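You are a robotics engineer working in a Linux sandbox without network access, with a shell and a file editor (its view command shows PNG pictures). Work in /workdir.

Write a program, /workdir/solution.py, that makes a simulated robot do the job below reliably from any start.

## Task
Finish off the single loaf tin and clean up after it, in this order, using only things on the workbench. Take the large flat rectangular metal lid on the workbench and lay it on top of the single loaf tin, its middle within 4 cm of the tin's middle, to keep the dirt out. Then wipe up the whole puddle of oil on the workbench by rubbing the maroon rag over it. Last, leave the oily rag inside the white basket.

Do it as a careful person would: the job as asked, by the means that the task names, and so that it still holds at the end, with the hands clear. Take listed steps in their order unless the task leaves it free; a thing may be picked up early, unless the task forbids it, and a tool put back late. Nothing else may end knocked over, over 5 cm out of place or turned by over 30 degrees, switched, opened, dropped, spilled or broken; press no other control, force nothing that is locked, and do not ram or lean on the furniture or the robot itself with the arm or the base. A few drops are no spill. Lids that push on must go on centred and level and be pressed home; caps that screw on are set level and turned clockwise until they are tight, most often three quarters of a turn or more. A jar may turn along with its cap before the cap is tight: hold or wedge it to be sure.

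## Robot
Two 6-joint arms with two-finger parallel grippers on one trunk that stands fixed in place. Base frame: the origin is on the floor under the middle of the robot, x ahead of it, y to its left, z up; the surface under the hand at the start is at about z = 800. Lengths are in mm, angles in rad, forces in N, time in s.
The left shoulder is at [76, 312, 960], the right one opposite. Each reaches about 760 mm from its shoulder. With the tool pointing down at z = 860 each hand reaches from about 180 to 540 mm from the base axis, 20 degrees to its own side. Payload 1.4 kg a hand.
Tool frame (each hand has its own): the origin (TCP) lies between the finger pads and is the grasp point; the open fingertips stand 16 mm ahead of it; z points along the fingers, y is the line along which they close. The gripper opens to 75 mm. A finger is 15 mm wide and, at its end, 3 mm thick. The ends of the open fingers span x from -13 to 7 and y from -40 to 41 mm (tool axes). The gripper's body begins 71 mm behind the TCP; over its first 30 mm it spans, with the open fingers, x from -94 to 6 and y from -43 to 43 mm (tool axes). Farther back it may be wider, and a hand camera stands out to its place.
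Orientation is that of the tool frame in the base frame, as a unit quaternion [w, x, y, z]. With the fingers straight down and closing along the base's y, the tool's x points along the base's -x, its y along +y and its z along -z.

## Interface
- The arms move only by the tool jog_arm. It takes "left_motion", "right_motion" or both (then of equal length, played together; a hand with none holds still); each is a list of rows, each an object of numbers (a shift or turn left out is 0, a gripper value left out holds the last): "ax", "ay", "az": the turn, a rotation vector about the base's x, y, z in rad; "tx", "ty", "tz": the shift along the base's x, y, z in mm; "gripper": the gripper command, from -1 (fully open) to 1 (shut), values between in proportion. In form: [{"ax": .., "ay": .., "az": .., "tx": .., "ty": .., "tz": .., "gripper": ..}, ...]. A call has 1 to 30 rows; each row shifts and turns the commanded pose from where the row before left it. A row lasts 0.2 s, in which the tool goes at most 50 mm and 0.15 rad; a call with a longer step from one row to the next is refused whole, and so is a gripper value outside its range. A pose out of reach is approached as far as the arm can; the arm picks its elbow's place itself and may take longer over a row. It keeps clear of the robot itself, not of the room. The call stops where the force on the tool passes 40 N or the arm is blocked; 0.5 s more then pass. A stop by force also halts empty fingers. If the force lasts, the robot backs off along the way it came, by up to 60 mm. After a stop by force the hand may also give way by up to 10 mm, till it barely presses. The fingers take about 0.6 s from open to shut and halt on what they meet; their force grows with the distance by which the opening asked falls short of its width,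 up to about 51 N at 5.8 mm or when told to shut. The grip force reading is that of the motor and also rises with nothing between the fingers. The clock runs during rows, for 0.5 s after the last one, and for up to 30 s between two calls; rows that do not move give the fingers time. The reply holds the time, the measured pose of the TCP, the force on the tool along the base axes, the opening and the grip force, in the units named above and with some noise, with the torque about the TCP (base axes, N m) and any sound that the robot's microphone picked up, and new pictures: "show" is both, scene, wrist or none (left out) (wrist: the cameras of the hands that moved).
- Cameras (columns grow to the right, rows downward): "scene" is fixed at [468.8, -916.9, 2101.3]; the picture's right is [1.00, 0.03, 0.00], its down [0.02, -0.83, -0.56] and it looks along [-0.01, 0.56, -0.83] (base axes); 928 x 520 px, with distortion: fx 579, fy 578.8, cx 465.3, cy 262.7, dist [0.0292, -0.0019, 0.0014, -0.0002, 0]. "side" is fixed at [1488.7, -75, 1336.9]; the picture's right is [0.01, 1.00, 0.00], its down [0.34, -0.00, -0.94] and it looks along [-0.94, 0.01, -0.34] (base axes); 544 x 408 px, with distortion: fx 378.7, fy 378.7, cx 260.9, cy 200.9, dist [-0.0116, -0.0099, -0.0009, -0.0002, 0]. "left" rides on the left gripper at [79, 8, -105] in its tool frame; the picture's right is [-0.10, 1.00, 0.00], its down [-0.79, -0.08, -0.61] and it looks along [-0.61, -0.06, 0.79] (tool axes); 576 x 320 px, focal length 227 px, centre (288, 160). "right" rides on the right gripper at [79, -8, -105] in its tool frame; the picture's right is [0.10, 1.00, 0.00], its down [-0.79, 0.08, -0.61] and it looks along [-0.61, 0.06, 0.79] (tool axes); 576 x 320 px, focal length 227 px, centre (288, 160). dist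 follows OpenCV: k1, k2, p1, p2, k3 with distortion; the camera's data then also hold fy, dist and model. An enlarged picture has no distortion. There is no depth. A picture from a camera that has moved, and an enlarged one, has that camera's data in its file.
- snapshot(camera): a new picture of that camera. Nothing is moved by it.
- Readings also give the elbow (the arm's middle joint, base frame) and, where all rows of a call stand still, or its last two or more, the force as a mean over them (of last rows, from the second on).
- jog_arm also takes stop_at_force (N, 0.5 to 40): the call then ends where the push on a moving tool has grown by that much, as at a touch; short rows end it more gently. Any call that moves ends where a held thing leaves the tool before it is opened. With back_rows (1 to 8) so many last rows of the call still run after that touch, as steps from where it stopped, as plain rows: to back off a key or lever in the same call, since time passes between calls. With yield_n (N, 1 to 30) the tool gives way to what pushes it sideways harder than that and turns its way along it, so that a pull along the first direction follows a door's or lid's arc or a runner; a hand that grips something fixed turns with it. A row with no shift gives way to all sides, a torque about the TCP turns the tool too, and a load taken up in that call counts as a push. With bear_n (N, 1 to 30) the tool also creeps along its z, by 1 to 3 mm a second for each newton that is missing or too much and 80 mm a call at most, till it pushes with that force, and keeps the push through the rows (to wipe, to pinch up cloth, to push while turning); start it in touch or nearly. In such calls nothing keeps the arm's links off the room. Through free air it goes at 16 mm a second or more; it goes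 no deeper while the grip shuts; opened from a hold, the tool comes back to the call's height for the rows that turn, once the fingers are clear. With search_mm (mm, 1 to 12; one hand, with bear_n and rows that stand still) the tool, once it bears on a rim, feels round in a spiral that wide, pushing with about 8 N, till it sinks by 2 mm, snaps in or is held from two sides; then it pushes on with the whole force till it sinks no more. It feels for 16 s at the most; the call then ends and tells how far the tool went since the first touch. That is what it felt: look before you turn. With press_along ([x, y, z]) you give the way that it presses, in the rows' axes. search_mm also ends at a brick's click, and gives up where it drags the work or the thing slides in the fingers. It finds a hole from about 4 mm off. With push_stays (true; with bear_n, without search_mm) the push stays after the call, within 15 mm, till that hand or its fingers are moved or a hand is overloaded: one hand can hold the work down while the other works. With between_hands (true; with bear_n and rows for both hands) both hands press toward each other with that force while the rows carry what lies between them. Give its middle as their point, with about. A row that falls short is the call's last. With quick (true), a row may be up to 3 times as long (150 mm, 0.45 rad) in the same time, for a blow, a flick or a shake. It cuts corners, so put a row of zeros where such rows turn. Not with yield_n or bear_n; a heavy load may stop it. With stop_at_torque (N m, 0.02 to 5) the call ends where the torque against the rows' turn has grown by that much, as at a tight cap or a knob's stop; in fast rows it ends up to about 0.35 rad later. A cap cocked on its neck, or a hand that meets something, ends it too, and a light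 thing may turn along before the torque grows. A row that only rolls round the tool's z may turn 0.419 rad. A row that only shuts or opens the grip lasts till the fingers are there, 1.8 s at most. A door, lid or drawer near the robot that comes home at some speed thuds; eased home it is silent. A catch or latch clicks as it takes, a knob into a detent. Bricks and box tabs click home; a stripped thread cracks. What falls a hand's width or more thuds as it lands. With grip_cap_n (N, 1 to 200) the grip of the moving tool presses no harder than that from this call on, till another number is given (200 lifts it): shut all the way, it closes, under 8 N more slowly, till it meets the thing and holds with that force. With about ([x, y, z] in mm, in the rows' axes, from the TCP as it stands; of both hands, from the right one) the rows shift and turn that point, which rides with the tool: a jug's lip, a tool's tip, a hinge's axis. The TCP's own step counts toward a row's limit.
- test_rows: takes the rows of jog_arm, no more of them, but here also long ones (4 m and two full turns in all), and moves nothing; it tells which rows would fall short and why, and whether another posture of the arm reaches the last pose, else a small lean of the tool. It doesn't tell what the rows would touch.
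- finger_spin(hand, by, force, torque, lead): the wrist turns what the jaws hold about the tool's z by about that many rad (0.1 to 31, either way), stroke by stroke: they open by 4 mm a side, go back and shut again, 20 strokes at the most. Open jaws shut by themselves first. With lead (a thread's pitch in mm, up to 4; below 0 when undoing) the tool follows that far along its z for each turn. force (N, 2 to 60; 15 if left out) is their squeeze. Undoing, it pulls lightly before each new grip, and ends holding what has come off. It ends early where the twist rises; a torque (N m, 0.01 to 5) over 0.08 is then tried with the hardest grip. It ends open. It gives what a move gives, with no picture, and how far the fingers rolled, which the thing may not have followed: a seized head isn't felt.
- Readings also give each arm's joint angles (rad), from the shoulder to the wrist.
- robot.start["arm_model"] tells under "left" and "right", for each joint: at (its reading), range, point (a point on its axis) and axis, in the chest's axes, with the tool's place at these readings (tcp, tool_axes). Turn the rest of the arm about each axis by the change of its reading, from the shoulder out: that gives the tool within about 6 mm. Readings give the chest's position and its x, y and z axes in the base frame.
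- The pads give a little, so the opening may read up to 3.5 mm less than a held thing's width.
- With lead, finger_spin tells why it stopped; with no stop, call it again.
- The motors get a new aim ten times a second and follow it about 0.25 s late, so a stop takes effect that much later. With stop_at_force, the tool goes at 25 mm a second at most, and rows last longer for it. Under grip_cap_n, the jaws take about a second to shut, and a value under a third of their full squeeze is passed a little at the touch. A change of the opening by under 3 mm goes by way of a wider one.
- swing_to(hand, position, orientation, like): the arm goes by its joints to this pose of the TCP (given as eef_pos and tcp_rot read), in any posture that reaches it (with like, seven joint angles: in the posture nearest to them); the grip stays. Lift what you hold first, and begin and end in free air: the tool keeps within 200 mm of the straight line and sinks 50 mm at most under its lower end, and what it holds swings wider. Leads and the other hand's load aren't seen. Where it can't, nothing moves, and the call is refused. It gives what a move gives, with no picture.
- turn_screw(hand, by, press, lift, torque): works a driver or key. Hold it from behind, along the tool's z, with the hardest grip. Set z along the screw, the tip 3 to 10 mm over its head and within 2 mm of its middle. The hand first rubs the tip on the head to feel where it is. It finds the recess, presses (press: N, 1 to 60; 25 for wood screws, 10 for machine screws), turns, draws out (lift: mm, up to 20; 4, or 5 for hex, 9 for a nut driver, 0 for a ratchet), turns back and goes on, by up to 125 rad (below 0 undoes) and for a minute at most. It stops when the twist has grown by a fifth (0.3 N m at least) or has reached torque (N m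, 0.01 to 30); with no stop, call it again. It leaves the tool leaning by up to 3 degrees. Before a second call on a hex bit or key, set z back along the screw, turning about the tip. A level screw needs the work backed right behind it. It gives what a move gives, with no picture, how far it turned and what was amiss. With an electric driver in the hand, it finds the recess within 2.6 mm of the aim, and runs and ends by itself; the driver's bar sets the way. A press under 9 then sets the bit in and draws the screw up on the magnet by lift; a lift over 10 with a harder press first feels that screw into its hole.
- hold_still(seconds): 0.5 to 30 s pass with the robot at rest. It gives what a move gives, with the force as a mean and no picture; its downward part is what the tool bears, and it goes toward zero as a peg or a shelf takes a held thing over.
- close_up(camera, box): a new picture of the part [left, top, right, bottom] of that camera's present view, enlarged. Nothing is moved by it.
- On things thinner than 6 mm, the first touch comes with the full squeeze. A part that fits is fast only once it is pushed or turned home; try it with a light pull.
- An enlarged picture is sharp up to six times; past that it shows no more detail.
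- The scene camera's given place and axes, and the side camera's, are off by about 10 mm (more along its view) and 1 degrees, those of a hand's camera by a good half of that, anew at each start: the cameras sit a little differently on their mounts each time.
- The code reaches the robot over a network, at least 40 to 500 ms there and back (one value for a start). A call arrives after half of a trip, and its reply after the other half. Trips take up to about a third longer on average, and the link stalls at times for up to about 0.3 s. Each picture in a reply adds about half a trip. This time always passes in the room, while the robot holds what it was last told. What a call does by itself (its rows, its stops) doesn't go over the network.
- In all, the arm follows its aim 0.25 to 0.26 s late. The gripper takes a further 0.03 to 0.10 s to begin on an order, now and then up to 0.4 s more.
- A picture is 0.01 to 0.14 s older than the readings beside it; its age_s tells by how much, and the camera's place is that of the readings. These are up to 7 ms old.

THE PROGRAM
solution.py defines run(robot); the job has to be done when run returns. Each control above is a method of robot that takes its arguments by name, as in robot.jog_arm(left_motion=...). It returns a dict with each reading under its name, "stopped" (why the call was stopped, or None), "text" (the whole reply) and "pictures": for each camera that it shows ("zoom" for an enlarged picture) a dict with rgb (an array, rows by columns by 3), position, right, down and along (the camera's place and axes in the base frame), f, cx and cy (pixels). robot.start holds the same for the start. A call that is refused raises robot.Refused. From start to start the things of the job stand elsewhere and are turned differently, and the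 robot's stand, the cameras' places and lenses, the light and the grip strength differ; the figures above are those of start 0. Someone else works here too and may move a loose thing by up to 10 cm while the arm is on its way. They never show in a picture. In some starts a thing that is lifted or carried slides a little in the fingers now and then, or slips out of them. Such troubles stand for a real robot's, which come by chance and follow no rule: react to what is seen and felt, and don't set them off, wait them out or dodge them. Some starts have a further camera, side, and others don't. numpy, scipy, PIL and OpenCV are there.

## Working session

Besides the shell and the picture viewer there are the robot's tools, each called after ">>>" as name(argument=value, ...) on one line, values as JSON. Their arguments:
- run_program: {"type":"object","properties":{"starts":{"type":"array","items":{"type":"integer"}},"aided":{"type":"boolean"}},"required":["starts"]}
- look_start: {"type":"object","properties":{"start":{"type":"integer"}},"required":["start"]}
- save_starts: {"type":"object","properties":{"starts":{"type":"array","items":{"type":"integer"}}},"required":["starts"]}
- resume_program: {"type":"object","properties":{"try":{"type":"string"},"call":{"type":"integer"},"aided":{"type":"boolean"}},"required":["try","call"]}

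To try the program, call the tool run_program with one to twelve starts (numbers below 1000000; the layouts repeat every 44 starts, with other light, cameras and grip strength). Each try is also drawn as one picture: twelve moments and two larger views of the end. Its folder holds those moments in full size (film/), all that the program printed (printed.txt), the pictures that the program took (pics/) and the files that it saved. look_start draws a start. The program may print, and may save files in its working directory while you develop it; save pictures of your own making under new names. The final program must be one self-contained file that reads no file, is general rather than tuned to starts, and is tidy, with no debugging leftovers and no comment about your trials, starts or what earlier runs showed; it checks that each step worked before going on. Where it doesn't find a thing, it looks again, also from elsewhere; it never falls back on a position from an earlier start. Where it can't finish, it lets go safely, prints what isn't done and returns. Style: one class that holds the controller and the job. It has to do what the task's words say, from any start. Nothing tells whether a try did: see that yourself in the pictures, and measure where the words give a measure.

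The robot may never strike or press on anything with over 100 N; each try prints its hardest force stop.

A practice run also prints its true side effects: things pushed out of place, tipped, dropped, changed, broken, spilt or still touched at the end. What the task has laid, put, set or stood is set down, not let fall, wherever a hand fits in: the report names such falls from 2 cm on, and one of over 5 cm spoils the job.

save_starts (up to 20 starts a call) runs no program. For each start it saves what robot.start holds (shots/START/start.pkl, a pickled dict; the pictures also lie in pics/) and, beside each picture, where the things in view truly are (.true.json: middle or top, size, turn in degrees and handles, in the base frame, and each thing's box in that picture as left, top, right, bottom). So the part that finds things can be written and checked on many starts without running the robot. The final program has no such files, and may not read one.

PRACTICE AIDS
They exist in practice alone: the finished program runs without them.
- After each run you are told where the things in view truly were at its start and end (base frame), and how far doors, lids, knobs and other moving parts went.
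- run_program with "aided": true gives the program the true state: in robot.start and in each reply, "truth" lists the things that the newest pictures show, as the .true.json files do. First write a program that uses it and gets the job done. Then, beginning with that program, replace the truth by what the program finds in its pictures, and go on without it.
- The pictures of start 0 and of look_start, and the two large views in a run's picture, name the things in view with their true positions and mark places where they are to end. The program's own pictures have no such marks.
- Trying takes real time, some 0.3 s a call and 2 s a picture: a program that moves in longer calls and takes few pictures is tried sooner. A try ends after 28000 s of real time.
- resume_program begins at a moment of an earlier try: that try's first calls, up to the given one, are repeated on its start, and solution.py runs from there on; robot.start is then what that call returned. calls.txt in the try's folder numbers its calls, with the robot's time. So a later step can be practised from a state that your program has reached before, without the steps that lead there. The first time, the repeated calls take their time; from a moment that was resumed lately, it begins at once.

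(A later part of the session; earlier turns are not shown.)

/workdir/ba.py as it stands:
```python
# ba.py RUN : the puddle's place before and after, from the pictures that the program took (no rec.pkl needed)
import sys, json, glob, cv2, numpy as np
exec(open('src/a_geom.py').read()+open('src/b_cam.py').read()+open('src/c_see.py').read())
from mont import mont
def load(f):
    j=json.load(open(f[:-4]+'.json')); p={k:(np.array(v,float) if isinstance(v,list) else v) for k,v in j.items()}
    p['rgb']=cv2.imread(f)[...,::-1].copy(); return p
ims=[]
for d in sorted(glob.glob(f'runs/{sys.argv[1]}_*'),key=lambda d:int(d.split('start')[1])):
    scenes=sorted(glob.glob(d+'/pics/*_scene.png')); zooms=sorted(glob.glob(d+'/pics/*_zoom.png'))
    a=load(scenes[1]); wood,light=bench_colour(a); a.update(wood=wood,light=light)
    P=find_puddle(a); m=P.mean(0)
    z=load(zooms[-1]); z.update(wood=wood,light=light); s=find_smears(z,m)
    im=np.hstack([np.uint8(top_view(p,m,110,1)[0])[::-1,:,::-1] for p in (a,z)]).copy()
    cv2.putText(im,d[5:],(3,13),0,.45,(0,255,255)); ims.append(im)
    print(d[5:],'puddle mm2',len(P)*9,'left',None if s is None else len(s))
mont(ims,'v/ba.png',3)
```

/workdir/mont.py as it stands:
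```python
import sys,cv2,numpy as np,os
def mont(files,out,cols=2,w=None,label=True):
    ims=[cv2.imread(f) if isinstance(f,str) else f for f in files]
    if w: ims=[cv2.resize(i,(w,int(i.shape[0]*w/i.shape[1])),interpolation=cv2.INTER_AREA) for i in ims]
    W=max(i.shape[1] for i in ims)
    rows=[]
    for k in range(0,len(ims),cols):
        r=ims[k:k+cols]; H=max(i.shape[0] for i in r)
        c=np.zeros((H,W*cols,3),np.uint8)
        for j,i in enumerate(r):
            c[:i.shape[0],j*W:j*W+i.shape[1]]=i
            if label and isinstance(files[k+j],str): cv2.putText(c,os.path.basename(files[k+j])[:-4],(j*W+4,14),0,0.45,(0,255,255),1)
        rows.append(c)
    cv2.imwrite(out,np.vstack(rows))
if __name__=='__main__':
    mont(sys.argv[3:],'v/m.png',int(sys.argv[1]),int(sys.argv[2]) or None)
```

>>> run_program(starts=[325569,423700,901604,198137,511919,315714,286756,539162,653636,233800,306263,718131])

```text
start 325569: the program ran to its end; ended at 221 s after 130 calls; force stops 0; side effects: none; picture: runs/027_start325569/film.png
truly, at the start (base frame, mm): large tin lid middle [650.0, 316.0, 885.0], turned 0.0 degrees; large loaf tin middle [664.0, -153.0, 855.0], turned 91.0 degrees; maroon rag middle [713.0, 50.0, 808.0], its own corners [[589.0, 147.0, 800.0], [606.0, -78.0, 803.0], [818.0, 2.0, 800.0], [824.0, 164.0, 802.0]], 77% lying open; white basket middle [659.0, -445.0, 850.0], turned 172.0 degrees; 21 cm round tin middle [650.0, 320.0, 840.0], turned -90.0 degrees
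truly, at the end (base frame, mm): large tin lid middle [658.0, -152.0, 907.0], turned -89.0 degrees; large loaf tin middle [665.0, -153.0, 855.0], turned 91.0 degrees; maroon rag middle [651.0, -434.0, 824.0], its own corners [[644.0, -325.0, 808.0], [598.0, -424.0, 807.0], [627.0, -456.0, 804.0], [650.0, -448.0, 831.0]], 24% lying open; white basket middle [659.0, -445.0, 850.0], turned 172.0 degrees
truly, parts that move: spray bottle trigger turns from 0 (shut) to 20 (open) degrees: -0 at the start, -0 to -0 on the way, -0 at the end; kitchen scale tare button slides from 0 (shut) to 2 (open) mm: -0 at the start, -0 to -0 on the way, -0 at the end
Done: the lid is on the loaf tin, the oil is wiped up, and the rag is in the basket.

start 423700: the program ran to its end; ended at 189 s after 127 calls; force stops 0; side effects: none; picture: runs/027_start423700/film.png
truly, at the start (base frame, mm): large tin lid middle [650.0, 366.0, 885.0], turned 0.0 degrees; large loaf tin middle [657.0, -120.0, 855.0], turned -90.0 degrees; maroon rag middle [713.0, 100.0, 808.0], its own corners [[589.0, 197.0, 800.0], [606.0, -28.0, 803.0], [818.0, 52.0, 800.0], [824.0, 214.0, 802.0]], 77% lying open; white basket middle [495.0, -408.0, 850.0], turned 88.0 degrees; 21 cm round tin middle [650.0, 370.0, 840.0], turned -90.0 degrees; striped drying cloth middle [450.0, 951.0, 801.0], its own corners [[330.0, 1083.0, 801.0], [316.0, 835.0, 803.0], [570.0, 821.0, 801.0], [581.0, 1070.0, 803.0]], 97% lying open
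truly, at the end (base frame, mm): large tin lid middle [651.0, -119.0, 907.0], turned -90.0 degrees; large loaf tin middle [657.0, -120.0, 855.0], turned -90.0 degrees; maroon rag middle [502.0, -406.0, 827.0], its own corners [[454.0, -354.0, 809.0], [523.0, -389.0, 804.0], [417.0, -390.0, 804.0], [536.0, -401.0, 809.0]], 19% lying open; white basket middle [495.0, -408.0, 850.0], turned 88.0 degrees
truly, parts that move: spray bottle trigger turns from 0 (shut) to 20 (open) degrees: -0 at the start, -0 to -0 on the way, -0 at the end
Done: the lid is on the loaf tin, the oil is wiped up, and the rag is in the basket.

start 901604: the program ran to its end; ended at 212 s after 125 calls; force stops 0; side effects: none; picture: runs/027_start901604/film.png
truly, at the start (base frame, mm): large tin lid middle [650.0, 366.0, 885.0], turned 0.0 degrees; large loaf tin middle [597.0, -101.0, 855.0], turned 89.0 degrees; maroon rag middle [713.0, 100.0, 808.0], its own corners [[589.0, 197.0, 800.0], [606.0, -28.0, 803.0], [818.0, 52.0, 800.0], [824.0, 214.0, 802.0]], 77% lying open; white basket middle [475.0, -409.0, 850.0], turned -96.0 degrees; 21 cm round tin middle [650.0, 370.0, 840.0], turned -90.0 degrees; striped drying cloth middle [450.0, 951.0, 801.0], its own corners [[330.0, 1083.0, 801.0], [316.0, 835.0, 803.0], [570.0, 821.0, 801.0], [581.0, 1070.0, 803.0]], 97% lying open
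truly, at the end (base frame, mm): large tin lid middle [590.0, -99.0, 907.0], turned -91.0 degrees; large loaf tin middle [596.0, -101.0, 855.0], turned 89.0 degrees; maroon rag middle [482.0, -412.0, 824.0], its own corners [[486.0, -336.0, 804.0], [448.0, -387.0, 804.0], [426.0, -357.0, 804.0], [497.0, -432.0, 804.0]], 23% lying open; white basket middle [475.0, -409.0, 850.0], turned -96.0 degrees
truly, parts that move: spray bottle trigger turns from 0 (shut) to 20 (open) degrees: -0 at the start, -0 to -0 on the way, -0 at the end; kitchen scale tare button slides from 0 (shut) to 2 (open) mm: -0 at the start, -0 to -0 on the way, -0 at the end
Done: the lid is on the loaf tin, the oil is wiped up, and the rag is in the basket.

start 198137: the program ran to its end; ended at 188 s after 125 calls; force stops 0; side effects: none; picture: runs/027_start198137/film.png
truly, at the start (base frame, mm): large tin lid middle [700.0, 366.0, 885.0], turned 0.0 degrees; large loaf tin middle [766.0, -120.0, 855.0], turned -90.0 degrees; maroon rag middle [763.0, 100.0, 808.0], its own corners [[639.0, 197.0, 800.0], [656.0, -28.0, 803.0], [868.0, 52.0, 800.0], [874.0, 214.0, 802.0]], 77% lying open; white basket middle [661.0, -405.0, 850.0], turned -85.0 degrees; 21 cm round tin middle [700.0, 370.0, 840.0], turned -90.0 degrees
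truly, at the end (base frame, mm): large tin lid middle [759.0, -119.0, 907.0], turned -90.0 degrees; large loaf tin middle [765.0, -120.0, 855.0], turned -90.0 degrees; maroon rag middle [650.0, -392.0, 826.0], its own corners [[714.0, -374.0, 804.0], [618.0, -357.0, 808.0], [585.0, -416.0, 810.0], [717.0, -389.0, 804.0]], 17% lying open; white basket middle [661.0, -405.0, 850.0], turned -85.0 degrees
truly, parts that move: spray bottle trigger turns from 0 (shut) to 20 (open) degrees: -0 at the start, -0 to -0 on the way, -0 at the end; kitchen scale tare button slides from 0 (shut) to 2 (open) mm: -0 at the start, -0 to -0 on the way, -0 at the end
Done: the lid is on the loaf tin, the oil is wiped up, and the rag is in the basket.

start 511919: the program ran to its end; ended at 224 s after 128 calls; force stops 0; side effects: none; picture: runs/027_start511919/film.png
truly, at the start (base frame, mm): large tin lid middle [650.0, 366.0, 885.0], turned 0.0 degrees; large loaf tin middle [672.0, -120.0, 855.0], turned -90.0 degrees; maroon rag middle [713.0, 100.0, 808.0], its own corners [[589.0, 197.0, 800.0], [606.0, -28.0, 803.0], [818.0, 52.0, 800.0], [824.0, 214.0, 802.0]], 77% lying open; white basket middle [658.0, -414.0, 850.0], turned 173.0 degrees; 21 cm round tin middle [650.0, 370.0, 840.0], turned -90.0 degrees; striped drying cloth middle [450.0, 951.0, 801.0], its own corners [[330.0, 1083.0, 801.0], [316.0, 835.0, 803.0], [570.0, 821.0, 801.0], [581.0, 1070.0, 803.0]], 97% lying open
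truly, at the end (base frame, mm): large tin lid middle [665.0, -118.0, 907.0], turned -90.0 degrees; large loaf tin middle [672.0, -120.0, 855.0], turned -90.0 degrees; maroon rag middle [667.0, -407.0, 826.0], its own corners [[682.0, -303.0, 823.0], [633.0, -402.0, 805.0], [645.0, -439.0, 804.0], [707.0, -380.0, 804.0]], 20% lying open; white basket middle [658.0, -414.0, 850.0], turned 173.0 degrees
truly, parts that move: spray bottle trigger turns from 0 (shut) to 20 (open) degrees: -0 at the start, -0 to -0 on the way, -0 at the end; kitchen scale tare button slides from 0 (shut) to 2 (open) mm: -0 at the start, -0 to -0 on the way, -0 at the end
Done: the lid is on the loaf tin, the oil is wiped up, and the rag is in the basket.

start 315714: the program ran to its end; ended at 210 s after 128 calls; force stops 0; side effects: none; picture: runs/027_start315714/film.png
truly, at the start (base frame, mm): large tin lid middle [650.0, 416.0, 885.0], turned 0.0 degrees; large loaf tin middle [709.0, -70.0, 855.0], turned -90.0 degrees; maroon rag middle [713.0, 150.0, 808.0], its own corners [[589.0, 247.0, 800.0], [606.0, 22.0, 803.0], [818.0, 102.0, 800.0], [824.0, 264.0, 802.0]], 77% lying open; white basket middle [627.0, -348.0, 850.0], turned 92.0 degrees; 21 cm round tin middle [650.0, 420.0, 840.0], turned -90.0 degrees
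truly, at the end (base frame, mm): large tin lid middle [702.0, -69.0, 907.0], turned -90.0 degrees; large loaf tin middle [708.0, -70.0, 855.0], turned -90.0 degrees; maroon rag middle [630.0, -349.0, 829.0], its own corners [[573.0, -294.0, 804.0], [573.0, -343.0, 804.0], [619.0, -366.0, 804.0], [642.0, -354.0, 809.0]], 19% lying open; white basket middle [627.0, -348.0, 850.0], turned 92.0 degrees
truly, parts that move: spray bottle trigger turns from 0 (shut) to 20 (open) degrees: -0 at the start, -0 to -0 on the way, -0 at the end; kitchen scale tare button slides from 0 (shut) to 2 (open) mm: -0 at the start, -0 to -0 on the way, -0 at the end
Done: the lid is on the loaf tin, the oil is wiped up, and the rag is in the basket.

start 286756: the program ran to its end; ended at 198 s after 126 calls; force stops 0; side effects: none; picture: runs/027_start286756/film.png
truly, at the start (base frame, mm): large tin lid middle [700.0, 366.0, 885.0], turned 0.0 degrees; large loaf tin middle [772.0, -120.0, 855.0], turned -90.0 degrees; maroon rag middle [763.0, 100.0, 808.0], its own corners [[639.0, 197.0, 800.0], [656.0, -28.0, 803.0], [868.0, 52.0, 800.0], [874.0, 214.0, 802.0]], 77% lying open; white basket middle [701.0, -406.0, 850.0], turned -87.0 degrees; 21 cm round tin middle [700.0, 370.0, 840.0], turned -90.0 degrees
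truly, at the end (base frame, mm): large tin lid middle [765.0, -121.0, 907.0], turned -90.0 degrees; large loaf tin middle [771.0, -120.0, 855.0], turned -90.0 degrees; maroon rag middle [708.0, -405.0, 829.0], its own corners [[712.0, -353.0, 804.0], [698.0, -362.0, 804.0], [742.0, -427.0, 804.0], [694.0, -435.0, 823.0]], 16% lying open; white basket middle [701.0, -406.0, 850.0], turned -87.0 degrees
truly, parts that move: spray bottle trigger turns from 0 (shut) to 20 (open) degrees: -0 at the start, -0 to -0 on the way, -0 at the end; kitchen scale tare button slides from 0 (shut) to 2 (open) mm: -0 at the start, -0 to -0 on the way, -0 at the end
Done: the lid is on the loaf tin, the oil is wiped up, and the rag is in the basket.

start 539162: the program ran to its end; ended at 251 s after 126 calls; force stops 0; side effects: none; picture: runs/027_start539162/film.png
truly, at the start (base frame, mm): large tin lid middle [700.0, 366.0, 885.0], turned 0.0 degrees; large loaf tin middle [582.0, -120.0, 855.0], turned -90.0 degrees; maroon rag middle [763.0, 100.0, 808.0], its own corners [[639.0, 197.0, 800.0], [656.0, -28.0, 803.0], [868.0, 52.0, 800.0], [874.0, 214.0, 802.0]], 77% lying open; white basket middle [494.0, -365.0, 850.0], turned 180.0 degrees; 21 cm round tin middle [700.0, 370.0, 840.0], turned -90.0 degrees
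truly, at the end (base frame, mm): large tin lid middle [575.0, -120.0, 907.0], turned -90.0 degrees; large loaf tin middle [582.0, -120.0, 855.0], turned -90.0 degrees; maroon rag middle [480.0, -367.0, 831.0], its own corners [[458.0, -323.0, 807.0], [457.0, -338.0, 804.0], [471.0, -395.0, 810.0], [513.0, -358.0, 823.0]], 13% lying open; white basket middle [494.0, -365.0, 850.0], turned 180.0 degrees
truly, parts that move: spray bottle trigger turns from 0 (shut) to 20 (open) degrees: -0 at the start, -0 to -0 on the way, -0 at the end
Done: the lid is on the loaf tin, the oil is wiped up, and the rag is in the basket.

start 653636: the program ran to its end; ended at 190 s after 126 calls; force stops 0; side effects: none; picture: runs/027_start653636/film.png
truly, at the start (base frame, mm): large tin lid middle [550.0, 366.0, 885.0], turned 0.0 degrees; large loaf tin middle [546.0, -120.0, 855.0], turned -90.0 degrees; maroon rag middle [613.0, 100.0, 808.0], its own corners [[489.0, 197.0, 800.0], [506.0, -28.0, 803.0], [718.0, 52.0, 800.0], [724.0, 214.0, 802.0]], 77% lying open; white basket middle [544.0, -387.0, 850.0], turned 0.0 degrees; 21 cm round tin middle [550.0, 370.0, 840.0], turned -90.0 degrees; striped drying cloth middle [350.0, 951.0, 801.0], its own corners [[230.0, 1083.0, 801.0], [216.0, 835.0, 803.0], [470.0, 821.0, 801.0], [481.0, 1070.0, 803.0]], 97% lying open; kitchen scale tare button middle [804.0, -425.0, 819.0], slid to -0.0 (shut 0.0, open 2.0)
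truly, at the end (base frame, mm): large tin lid middle [539.0, -119.0, 907.0], turned -90.0 degrees; large loaf tin middle [546.0, -120.0, 855.0], turned -90.0 degrees; maroon rag middle [565.0, -397.0, 822.0], its own corners [[529.0, -356.0, 806.0], [543.0, -371.0, 804.0], [586.0, -435.0, 804.0], [581.0, -376.0, 804.0]], 20% lying open; white basket middle [544.0, -387.0, 850.0], turned 0.0 degrees
truly, parts that move: kitchen scale tare button slides from 0 (shut) to 2 (open) mm: -0 at the start, -0 to -0 on the way, -0 at the end; spray bottle trigger turns from 0 (shut) to 20 (open) degrees: -0 at the start, -0 to -0 on the way, -0 at the end
Done: the lid is on the loaf tin, the oil is wiped up, and the rag is in the basket.

start 233800: the program ran to its end; ended at 200 s after 128 calls; force stops 0; side effects: none; picture: runs/027_start233800/film.png
truly, at the start (base frame, mm): large tin lid middle [600.0, 316.0, 885.0], turned 0.0 degrees; large loaf tin middle [462.0, -170.0, 855.0], turned -90.0 degrees; maroon rag middle [663.0, 50.0, 808.0], its own corners [[539.0, 147.0, 800.0], [556.0, -78.0, 803.0], [768.0, 2.0, 800.0], [774.0, 164.0, 802.0]], 77% lying open; white basket middle [474.0, -426.0, 850.0], turned 4.0 degrees; 21 cm round tin middle [600.0, 320.0, 840.0], turned -90.0 degrees
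truly, at the end (base frame, mm): large tin lid middle [455.0, -168.0, 907.0], turned -90.0 degrees; large loaf tin middle [461.0, -170.0, 855.0], turned -90.0 degrees; maroon rag middle [476.0, -424.0, 827.0], its own corners [[500.0, -391.0, 806.0], [480.0, -374.0, 807.0], [429.0, -365.0, 804.0], [500.0, -459.0, 804.0]], 21% lying open; white basket middle [474.0, -426.0, 850.0], turned 4.0 degrees
truly, parts that move: spray bottle trigger turns from 0 (shut) to 20 (open) degrees: -0 at the start, -0 to -0 on the way, -0 at the end; kitchen scale tare button slides from 0 (shut) to 2 (open) mm: -0 at the start, -0 to -0 on the way, -0 at the end
Done: the lid is on the loaf tin, the oil is wiped up, and the rag is in the basket.

start 306263: the program ran to its end; ended at 242 s after 130 calls; force stops 0; side effects: none; picture: runs/027_start306263/film.png
truly, at the start (base frame, mm): large tin lid middle [650.0, 366.0, 885.0], turned 0.0 degrees; large loaf tin middle [672.0, -120.0, 855.0], turned -90.0 degrees; maroon rag middle [713.0, 100.0, 808.0], its own corners [[589.0, 197.0, 800.0], [606.0, -28.0, 803.0], [818.0, 52.0, 800.0], [824.0, 214.0, 802.0]], 77% lying open; white basket middle [658.0, -414.0, 850.0], turned 173.0 degrees; 21 cm round tin middle [650.0, 370.0, 840.0], turned -90.0 degrees; striped drying cloth middle [450.0, 951.0, 801.0], its own corners [[330.0, 1083.0, 801.0], [316.0, 835.0, 803.0], [570.0, 821.0, 801.0], [581.0, 1070.0, 803.0]], 97% lying open
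truly, at the end (base frame, mm): large tin lid middle [665.0, -119.0, 907.0], turned -90.0 degrees; large loaf tin middle [672.0, -120.0, 855.0], turned -90.0 degrees; maroon rag middle [657.0, -415.0, 824.0], its own corners [[636.0, -354.0, 804.0], [636.0, -376.0, 805.0], [604.0, -388.0, 810.0], [687.0, -436.0, 804.0]], 17% lying open; white basket middle [658.0, -414.0, 850.0], turned 173.0 degrees
truly, parts that move: spray bottle trigger turns from 0 (shut) to 20 (open) degrees: -0 at the start, -0 to -0 on the way, -0 at the end; kitchen scale tare button slides from 0 (shut) to 2 (open) mm: -0 at the start, -0 to -0 on the way, -0 at the end
Done: the lid is on the loaf tin, the oil is wiped up, and the rag is in the basket.

start 718131: the program ran to its end; ended at 196 s after 134 calls; force stops 0; side effects: none; picture: runs/027_start718131/film.png
truly, at the start (base frame, mm): large tin lid middle [650.0, 366.0, 885.0], turned 0.0 degrees; large loaf tin middle [627.0, -120.0, 855.0], turned -90.0 degrees; maroon rag middle [713.0, 100.0, 808.0], its own corners [[589.0, 197.0, 800.0], [606.0, -28.0, 803.0], [818.0, 52.0, 800.0], [824.0, 214.0, 802.0]], 77% lying open; white basket middle [547.0, -375.0, 850.0], turned -90.0 degrees; 21 cm round tin middle [650.0, 370.0, 840.0], turned -90.0 degrees; striped drying cloth middle [450.0, 951.0, 801.0], its own corners [[330.0, 1083.0, 801.0], [316.0, 835.0, 803.0], [570.0, 821.0, 801.0], [581.0, 1070.0, 803.0]], 97% lying open
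truly, at the end (base frame, mm): large tin lid middle [620.0, -119.0, 907.0], turned -90.0 degrees; large loaf tin middle [626.0, -120.0, 855.0], turned -90.0 degrees; maroon rag middle [538.0, -376.0, 824.0], its own corners [[480.0, -306.0, 805.0], [514.0, -371.0, 804.0], [463.0, -404.0, 804.0], [534.0, -385.0, 812.0]], 21% lying open; white basket middle [547.0, -375.0, 850.0], turned -90.0 degrees
truly, parts that move: spray bottle trigger turns from 0 (shut) to 20 (open) degrees: -0 at the start, -0 to -0 on the way, -0 at the end; kitchen scale tare button slides from 0 (shut) to 2 (open) mm: -0 at the start, -0 to -0 on the way, -0 at the end
Done: the lid is on the loaf tin, the oil is wiped up, and the rag is in the basket.
```

```bash
cd /workdir; python3 ba.py 027; cat runs/027_*/printed.txt | sort | uniq -c
```

```text
027_start198137 puddle mm2 4023 left 0
027_start233800 puddle mm2 3753 left 0
027_start286756 puddle mm2 4014 left 0
027_start306263 puddle mm2 3942 left 0
027_start315714 puddle mm2 3519 left 0
027_start325569 puddle mm2 4023 left 0
027_start423700 puddle mm2 3879 left 0
027_start511919 puddle mm2 4284 left 0
027_start539162 puddle mm2 3537 left 0
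027_start653636 puddle mm2 3888 left 0
027_start718131 puddle mm2 3978 left 0
027_start901604 puddle mm2 3951 left 0
     12 Done: the lid is on the loaf tin, the oil is wiped up, and the rag is in the basket.
```

View /workdir/v/ba.png

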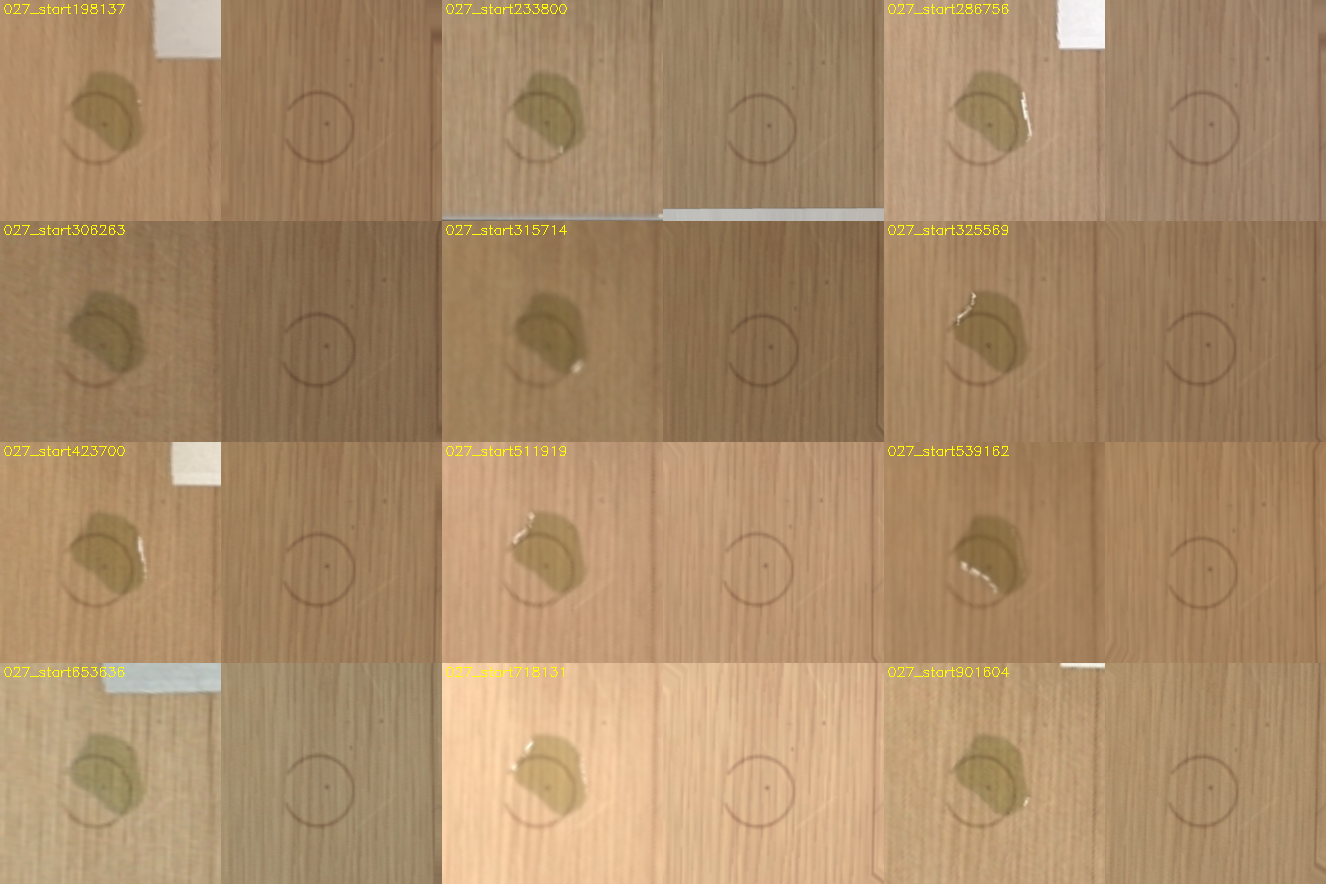

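>>> run_program(starts=[33,34,35,36,37,38,39,40,41,42,43])

```text
start 33: the program ran to its end; ended at 197 s after 127 calls; force stops 0; side effects: none; picture: runs/028_start33/film.png
truly, at the start (base frame, mm): large tin lid middle [600.0, 366.0, 885.0], turned 0.0 degrees; large loaf tin middle [655.0, -94.0, 855.0], turned 89.0 degrees; maroon rag middle [663.0, 100.0, 808.0], its own corners [[539.0, 197.0, 800.0], [556.0, -28.0, 803.0], [768.0, 52.0, 800.0], [774.0, 214.0, 802.0]], 77% lying open; white basket middle [503.0, -396.0, 850.0], turned 9.0 degrees; 21 cm round tin middle [600.0, 370.0, 840.0], turned -90.0 degrees; kitchen scale tare button middle [854.0, -425.0, 819.0], slid to -0.0 (shut 0.0, open 2.0); striped drying cloth middle [400.0, 951.0, 801.0], its own corners [[280.0, 1083.0, 801.0], [266.0, 835.0, 803.0], [520.0, 821.0, 801.0], [531.0, 1070.0, 803.0]], 97% lying open
truly, at the end (base frame, mm): large tin lid middle [648.0, -93.0, 907.0], turned -91.0 degrees; large loaf tin middle [655.0, -94.0, 855.0], turned 89.0 degrees; maroon rag middle [479.0, -408.0, 824.0], its own corners [[484.0, -358.0, 807.0], [447.0, -402.0, 816.0], [468.0, -365.0, 804.0], [517.0, -403.0, 824.0]], 15% lying open; white basket middle [503.0, -396.0, 850.0], turned 9.0 degrees
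truly, parts that move: kitchen scale tare button slides from 0 (shut) to 2 (open) mm: -0 at the start, -0 to -0 on the way, -0 at the end; spray bottle trigger turns from 0 (shut) to 20 (open) degrees: -0 at the start, -0 to -0 on the way, -0 at the end
Done: the lid is on the loaf tin, the oil is wiped up, and the rag is in the basket.

start 34: the program ran to its end; ended at 230 s after 131 calls; force stops 0; side effects: none; picture: runs/028_start34/film.png
truly, at the start (base frame, mm): large tin lid middle [650.0, 366.0, 885.0], turned 0.0 degrees; large loaf tin middle [677.0, -120.0, 855.0], turned -90.0 degrees; maroon rag middle [713.0, 100.0, 808.0], its own corners [[589.0, 197.0, 800.0], [606.0, -28.0, 803.0], [818.0, 52.0, 800.0], [824.0, 214.0, 802.0]], 77% lying open; white basket middle [597.0, -375.0, 850.0], turned -90.0 degrees; 21 cm round tin middle [650.0, 370.0, 840.0], turned -90.0 degrees; striped drying cloth middle [450.0, 951.0, 801.0], its own corners [[330.0, 1083.0, 801.0], [316.0, 835.0, 803.0], [570.0, 821.0, 801.0], [581.0, 1070.0, 803.0]], 97% lying open
truly, at the end (base frame, mm): large tin lid middle [670.0, -119.0, 907.0], turned -90.0 degrees; large loaf tin middle [676.0, -120.0, 855.0], turned -90.0 degrees; maroon rag middle [591.0, -382.0, 829.0], its own corners [[588.0, -368.0, 829.0], [556.0, -363.0, 804.0], [502.0, -366.0, 804.0], [644.0, -412.0, 804.0]], 20% lying open; white basket middle [597.0, -375.0, 850.0], turned -90.0 degrees
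truly, parts that move: spray bottle trigger turns from 0 (shut) to 20 (open) degrees: -0 at the start, -0 to -0 on the way, -0 at the end; kitchen scale tare button slides from 0 (shut) to 2 (open) mm: -0 at the start, -0 to -0 on the way, -0 at the end
Done: the lid is on the loaf tin, the oil is wiped up, and the rag is in the basket.

start 35: the simulator could not run this start; take another

start 36: the program ran to its end; ended at 200 s after 134 calls; force stops 0; side effects: none; picture: runs/028_start36/film.png
truly, at the start (base frame, mm): large tin lid middle [600.0, 416.0, 885.0], turned 0.0 degrees; large loaf tin middle [587.0, -55.0, 855.0], turned 86.0 degrees; maroon rag middle [663.0, 150.0, 808.0], its own corners [[539.0, 247.0, 800.0], [556.0, 22.0, 803.0], [768.0, 102.0, 800.0], [774.0, 264.0, 802.0]], 77% lying open; white basket middle [487.0, -322.0, 850.0], turned -1.0 degrees; 21 cm round tin middle [600.0, 420.0, 840.0], turned -90.0 degrees
truly, at the end (base frame, mm): large tin lid middle [580.0, -55.0, 907.0], turned -94.0 degrees; large loaf tin middle [587.0, -55.0, 855.0], turned 86.0 degrees; maroon rag middle [480.0, -316.0, 827.0], its own corners [[473.0, -273.0, 814.0], [441.0, -323.0, 804.0], [465.0, -351.0, 822.0], [513.0, -321.0, 811.0]], 20% lying open; white basket middle [487.0, -322.0, 850.0], turned -1.0 degrees
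truly, parts that move: spray bottle trigger turns from 0 (shut) to 20 (open) degrees: -0 at the start, -0 to -0 on the way, -0 at the end; kitchen scale tare button slides from 0 (shut) to 2 (open) mm: -0 at the start, -0 to -0 on the way, -0 at the end
Done: the lid is on the loaf tin, the oil is wiped up, and the rag is in the basket.

start 37: the program ran to its end; ended at 245 s after 143 calls; force stops 0; side effects: none; picture: runs/028_start37/film.png
truly, at the start (base frame, mm): large tin lid middle [650.0, 316.0, 885.0], turned 0.0 degrees; large loaf tin middle [507.0, -170.0, 855.0], turned -90.0 degrees; maroon rag middle [713.0, 50.0, 808.0], its own corners [[589.0, 147.0, 800.0], [606.0, -78.0, 803.0], [818.0, 2.0, 800.0], [824.0, 164.0, 802.0]], 77% lying open; white basket middle [458.0, -432.0, 850.0], turned -93.0 degrees; 21 cm round tin middle [650.0, 320.0, 840.0], turned -90.0 degrees
truly, at the end (base frame, mm): large tin lid middle [501.0, -169.0, 907.0], turned -90.0 degrees; large loaf tin middle [507.0, -171.0, 855.0], turned -90.0 degrees; maroon rag middle [443.0, -442.0, 827.0], its own corners [[509.0, -386.0, 804.0], [465.0, -413.0, 817.0], [402.0, -438.0, 804.0], [483.0, -466.0, 822.0]], 20% lying open; white basket middle [458.0, -432.0, 850.0], turned -93.0 degrees
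truly, parts that move: spray bottle trigger turns from 0 (shut) to 20 (open) degrees: -0 at the start, -0 to -0 on the way, -0 at the end
Done: the lid is on the loaf tin, the oil is wiped up, and the rag is in the basket.

start 38: the program ran to its end; ended at 250 s after 129 calls; force stops 0; side effects: none; picture: runs/028_start38/film.png
truly, at the start (base frame, mm): large tin lid middle [600.0, 366.0, 885.0], turned 0.0 degrees; large loaf tin middle [553.0, -98.0, 855.0], turned 91.0 degrees; maroon rag middle [663.0, 100.0, 808.0], its own corners [[539.0, 197.0, 800.0], [556.0, -28.0, 803.0], [768.0, 52.0, 800.0], [774.0, 214.0, 802.0]], 77% lying open; white basket middle [460.0, -408.0, 850.0], turned -90.0 degrees; 21 cm round tin middle [600.0, 370.0, 840.0], turned -90.0 degrees; striped drying cloth middle [400.0, 951.0, 801.0], its own corners [[280.0, 1083.0, 801.0], [266.0, 835.0, 803.0], [520.0, 821.0, 801.0], [531.0, 1070.0, 803.0]], 97% lying open
truly, at the end (base frame, mm): large tin lid middle [546.0, -100.0, 907.0], turned -89.0 degrees; large loaf tin middle [552.0, -98.0, 855.0], turned 91.0 degrees; maroon rag middle [445.0, -403.0, 826.0], its own corners [[403.0, -360.0, 804.0], [400.0, -424.0, 807.0], [395.0, -411.0, 804.0], [458.0, -406.0, 804.0]], 19% lying open; white basket middle [460.0, -408.0, 850.0], turned -90.0 degrees
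truly, parts that move: spray bottle trigger turns from 0 (shut) to 20 (open) degrees: -0 at the start, -0 to -0 on the way, -0 at the end; kitchen scale tare button slides from 0 (shut) to 2 (open) mm: -0 at the start, -0 to -0 on the way, -0 at the end
Done: the lid is on the loaf tin, the oil is wiped up, and the rag is in the basket.

start 39: the program ran to its end; ended at 232 s after 130 calls; force stops 0; side effects: none; picture: runs/028_start39/film.png
truly, at the start (base frame, mm): large tin lid middle [650.0, 366.0, 885.0], turned 0.0 degrees; large loaf tin middle [638.0, -120.0, 855.0], turned -90.0 degrees; maroon rag middle [713.0, 100.0, 808.0], its own corners [[589.0, 197.0, 800.0], [606.0, -28.0, 803.0], [818.0, 52.0, 800.0], [824.0, 214.0, 802.0]], 77% lying open; white basket middle [611.0, -399.0, 850.0], turned -176.0 degrees; 21 cm round tin middle [650.0, 370.0, 840.0], turned -90.0 degrees; striped drying cloth middle [450.0, 951.0, 801.0], its own corners [[330.0, 1083.0, 801.0], [316.0, 835.0, 803.0], [570.0, 821.0, 801.0], [581.0, 1070.0, 803.0]], 97% lying open
truly, at the end (base frame, mm): large tin lid middle [631.0, -119.0, 907.0], turned -90.0 degrees; large loaf tin middle [638.0, -120.0, 855.0], turned -90.0 degrees; maroon rag middle [627.0, -390.0, 829.0], its own corners [[620.0, -346.0, 804.0], [658.0, -380.0, 804.0], [648.0, -410.0, 805.0], [649.0, -420.0, 806.0]], 14% lying open; white basket middle [611.0, -399.0, 850.0], turned -176.0 degrees
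truly, parts that move: spray bottle trigger turns from 0 (shut) to 20 (open) degrees: -0 at the start, -0 to -0 on the way, -0 at the end; kitchen scale tare button slides from 0 (shut) to 2 (open) mm: -0 at the start, -0 to -0 on the way, -0 at the end
Done: the lid is on the loaf tin, the oil is wiped up, and the rag is in the basket.

start 40: the program ran to its end; ended at 70 s after 87 calls; force stops 0; side effects: none; picture: runs/028_start40/film.png
truly, at the start (base frame, mm): large tin lid middle [650.0, 366.0, 885.0], turned 0.0 degrees; large loaf tin middle [666.0, -115.0, 855.0], turned 90.0 degrees; maroon rag middle [713.0, 100.0, 808.0], its own corners [[589.0, 197.0, 800.0], [606.0, -28.0, 803.0], [818.0, 52.0, 800.0], [824.0, 214.0, 802.0]], 77% lying open; white basket middle [608.0, -395.0, 850.0], turned -84.0 degrees; 21 cm round tin middle [650.0, 370.0, 840.0], turned -90.0 degrees; striped drying cloth middle [450.0, 951.0, 801.0], its own corners [[330.0, 1083.0, 801.0], [316.0, 835.0, 803.0], [570.0, 821.0, 801.0], [581.0, 1070.0, 803.0]], 97% lying open
truly, at the end (base frame, mm): large tin lid middle [641.0, 367.0, 885.0], turned 0.0 degrees; large loaf tin middle [666.0, -115.0, 855.0], turned 91.0 degrees; maroon rag middle [713.0, 100.0, 808.0], its own corners [[589.0, 197.0, 800.0], [606.0, -28.0, 803.0], [818.0, 52.0, 800.0], [824.0, 214.0, 802.0]], 77% lying open; white basket middle [608.0, -395.0, 850.0], turned -84.0 degrees
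truly, parts that move: spray bottle trigger turns from 0 (shut) to 20 (open) degrees: -0 at the start, -0 to -0 on the way, -0 at the end
cover_tin: the cameras do not show the lid in the hand
cover_tin: the cameras do not show the lid in the hand
cover_tin: the cameras do not show the lid in the hand
cover_tin: the cameras do not show the lid in the hand
cover_tin: the cameras do not show the lid in the hand
cover_tin: the cameras do not show the lid in the hand
Not done: laying the lid on the loaf tin; wiping up the oil; leaving the rag in the basket; seeing that everything still holds

start 41: the simulator could not run this start; take another

start 42: the program ran to its end; ended at 258 s after 144 calls; force stops 0; side effects: none; picture: runs/028_start42/film.png
truly, at the start (base frame, mm): large tin lid middle [650.0, 416.0, 885.0], turned 0.0 degrees; large loaf tin middle [661.0, -70.0, 855.0], turned -90.0 degrees; maroon rag middle [713.0, 150.0, 808.0], its own corners [[589.0, 247.0, 800.0], [606.0, 22.0, 803.0], [818.0, 102.0, 800.0], [824.0, 264.0, 802.0]], 77% lying open; white basket middle [581.0, -325.0, 850.0], turned -90.0 degrees; 21 cm round tin middle [650.0, 420.0, 840.0], turned -90.0 degrees
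truly, at the end (base frame, mm): large tin lid middle [654.0, -69.0, 907.0], turned -90.0 degrees; large loaf tin middle [660.0, -70.0, 855.0], turned -90.0 degrees; maroon rag middle [578.0, -330.0, 826.0], its own corners [[588.0, -295.0, 804.0], [570.0, -291.0, 824.0], [542.0, -257.0, 813.0], [607.0, -339.0, 804.0]], 18% lying open; white basket middle [581.0, -325.0, 850.0], turned -90.0 degrees
truly, parts that move: kitchen scale tare button slides from 0 (shut) to 2 (open) mm: -0 at the start, -0 to -0 on the way, -0 at the end
Done: the lid is on the loaf tin, the oil is wiped up, and the rag is in the basket.

start 43: the program ran to its end; ended at 205 s after 133 calls; force stops 0; side effects: none; picture: runs/028_start43/film.png
truly, at the start (base frame, mm): large tin lid middle [650.0, 316.0, 885.0], turned 0.0 degrees; large loaf tin middle [590.0, -198.0, 855.0], turned -90.0 degrees; maroon rag middle [713.0, 50.0, 808.0], its own corners [[589.0, 147.0, 800.0], [606.0, -78.0, 803.0], [818.0, 2.0, 800.0], [824.0, 164.0, 802.0]], 77% lying open; white basket middle [510.0, -453.0, 850.0], turned -90.0 degrees; 21 cm round tin middle [650.0, 320.0, 840.0], turned -90.0 degrees
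truly, at the end (base frame, mm): large tin lid middle [583.0, -197.0, 907.0], turned -90.0 degrees; large loaf tin middle [590.0, -198.0, 855.0], turned -90.0 degrees; maroon rag middle [513.0, -451.0, 822.0], its own corners [[546.0, -412.0, 804.0], [497.0, -419.0, 822.0], [493.0, -431.0, 808.0], [562.0, -449.0, 804.0]], 18% lying open; white basket middle [510.0, -453.0, 850.0], turned -90.0 degrees
truly, parts that move: spray bottle trigger turns from 0 (shut) to 20 (open) degrees: -0 at the start, -0 to -0 on the way, -0 at the end; kitchen scale tare button slides from 0 (shut) to 2 (open) mm: -0 at the start, -0 to -0 on the way, -0 at the end
Done: the lid is on the loaf tin, the oil is wiped up, and the rag is in the basket.
```

```bash
cd /workdir; cut -c1-130 runs/028_start40/calls.txt | sed -n 1,60p; cat replay.py; cat sp.py
```

```text
1 1.6 s jog_arm
2 4.2 s jog_arm
3 6.3 s jog_arm
4 8.9 s jog_arm
5 8.9 s snapshot
6 9.6 s close_up
7 9.7 s close_up
8 9.9 s snapshot
9 10.2 s snapshot
10 10.5 s snapshot
11 10.8 s close_up
12 10.9 s close_up
13 11.0 s snapshot
14 11.2 s snapshot
15 11.3 s snapshot
16 11.5 s close_up
17 11.6 s snapshot
18 11.9 s snapshot
19 12.2 s snapshot
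20 12.4 s close_up
21 17.8 s jog_arm
22 17.8 s close_up
23 17.9 s snapshot
24 18.1 s snapshot
25 18.2 s snapshot
26 18.4 s close_up
27 18.6 s snapshot
28 20.2 s jog_arm
29 20.3 s close_up
30 20.4 s snapshot
31 20.6 s snapshot
32 20.7 s snapshot
33 20.9 s close_up
34 22.1 s jog_arm
35 22.2 s close_up
36 22.3 s snapshot
37 22.5 s snapshot
38 22.6 s snapshot
39 22.8 s close_up
40 24.2 s jog_arm
41 25.0 s jog_arm
42 27.0 s jog_arm
43 29.2 s jog_arm
44 29.2 s close_up
45 29.4 s close_up
46 32.3 s jog_arm
47 32.4 s close_up
48 32.5 s close_up
49 32.7 s close_up
50 34.9 s jog_arm
51 35.0 s close_up
52 35.1 s close_up
53 35.3 s snapshot
54 35.5 s snapshot
55 35.6 s snapshot
56 35.8 s close_up
57 40.5 s jog_arm
58 40.5 s close_up
59 40.6 s close_up
60 42.2 s jog_arm
# replay.py run... : feed recorded replies to the current solution.py
import sys,os,pickle,cv2
class Replay:
    Refused=RuntimeError
    def __init__(s,name):
        s.start,s.calls=pickle.load(open(f'/workdir/runs/{name}/rec.pkl','rb'))
    def __getattr__(s,name):
        def call(**kw):
            if not s.calls or s.calls[0][0]!=name: raise SystemExit
            r=s.calls.pop(0)[2]
            for p in r.get('pictures',{}).values(): p['rgb']=cv2.imdecode(p['rgb'],1)
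            return r
        return call
src=open('/workdir/solution.py').read(); os.chdir('/tmp')
for name in sys.argv[1:]:
    g={'RUN':name}; exec(compile(src,'/workdir/solution.py','exec'),g)
    try: g['run'](Replay(name.replace('s','_start')))
    except SystemExit: pass
    print('==',name); print('\n'.join(g['LOG']))
# sp.py COLS WIDTH run:idx,idx ...
import sys
from dev import *
ims=[]
for a in sys.argv[3:]:
    name,idx=a.split(':'); name=name.replace('s','_start'); P=pics(name); K=list(P)
    for i in (K if idx=='all' else [int(x) for x in idx.split(',')]):
        i=K[i] if i<0 else i
        im=bgr(P[i]); w=int(sys.argv[2]); k=min(w/im.shape[1],0.75*w/im.shape[0]); im=cv2.resize(im,None,fx=k,fy=k,interpolation=cv2.INTER_AREA); cv2.putText(im,f'{name}:{i}',(3,13),0,.45,(0,255,255)); ims.append(im)
mont(ims,'v/m.png',int(sys.argv[1]))
```

View /workdir/runs/028_start40/film.png

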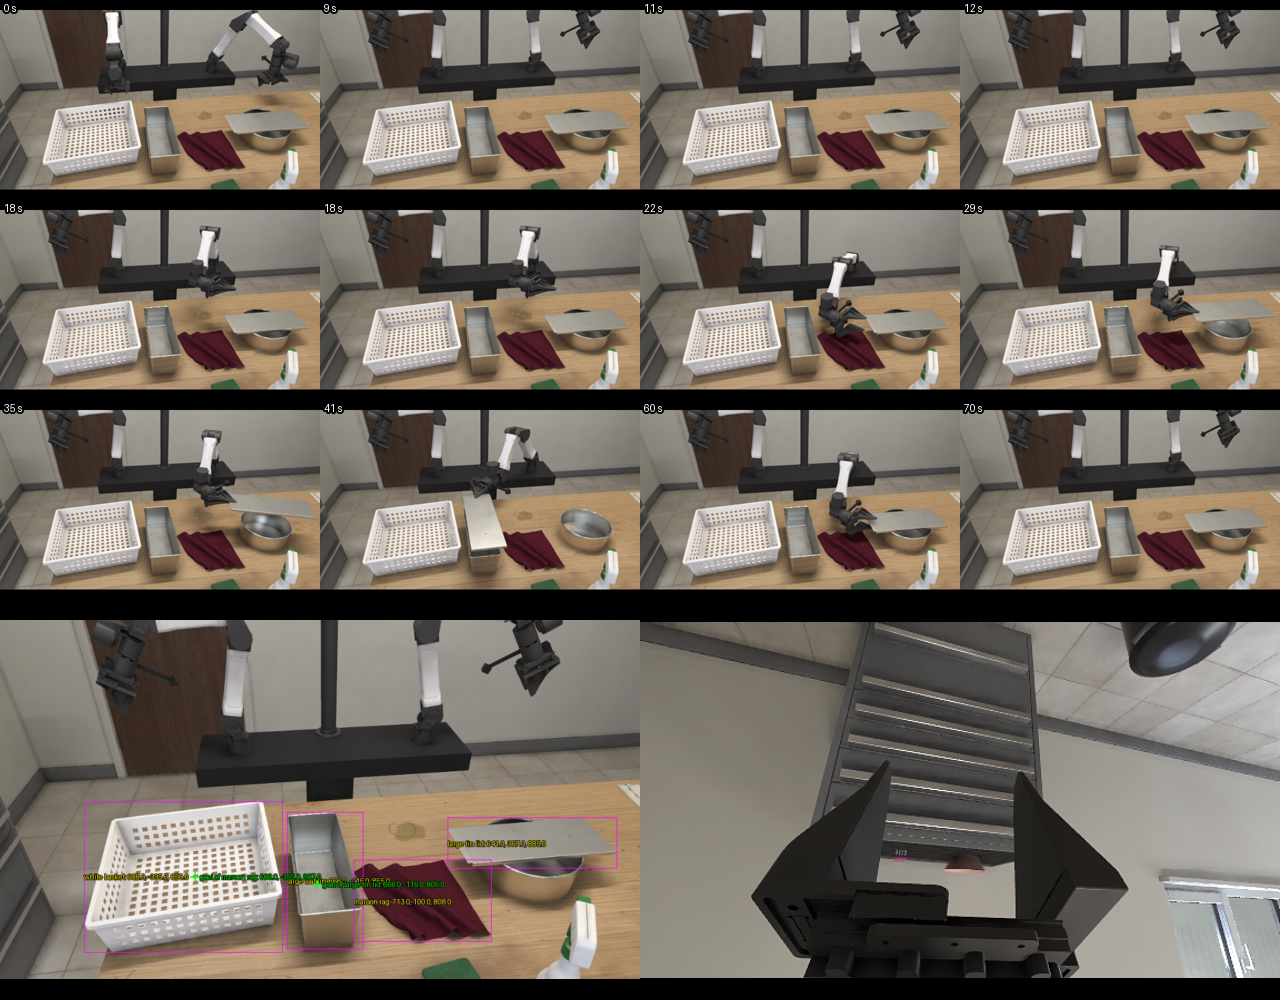

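```bash
cd /workdir && ls runs/028_start40/pics/*.png | xargs -n1 basename | tr '\n' ' '; P=runs/028_start40/pics; python3 mont.py 3 560 $(ls $P/*_scene.png | sed -n 2p) $(ls $P/*_zoom.png | sed -n '1,2p') $(ls $P/*_zoom.png | tail -8 | head -3)
```

```text
000_left.png 000_right.png 000_scene.png 000_side.png 006_scene.png 007_zoom.png 008_zoom.png 009_scene.png 010_scene.png 011_side.png 012_zoom.png 013_zoom.png 014_scene.png 015_scene.png 016_side.png 017_zoom.png 018_scene.png 019_scene.png 020_side.png 021_zoom.png 024_zoom.png 025_scene.png 026_scene.png 027_side.png 028_zoom.png 029_left.png 031_zoom.png 032_scene.png 033_scene.png 034_side.png 035_zoom.png 037_zoom.png 038_scene.png 039_scene.png 040_side.png 041_zoom.png 047_zoom.png 048_zoom.png 050_zoom.png 051_zoom.png 052_zoom.png 055_zoom.png 056_zoom.png 057_scene.png 058_scene.png 059_side.png 060_zoom.png 062_zoom.png 064_zoom.png 066_zoom.png 067_zoom.png 069_zoom.png 070_zoom.png 072_zoom.png 073_zoom.png 074_zoom.png 076_zoom.png 077_zoom.png 078_zoom.png 079_zoom.png 080_zoom.png 081_zoom.png 082_zoom.png 083_zoom.png 084_zoom.png 087_zoom.png 088_zoom.png 
```

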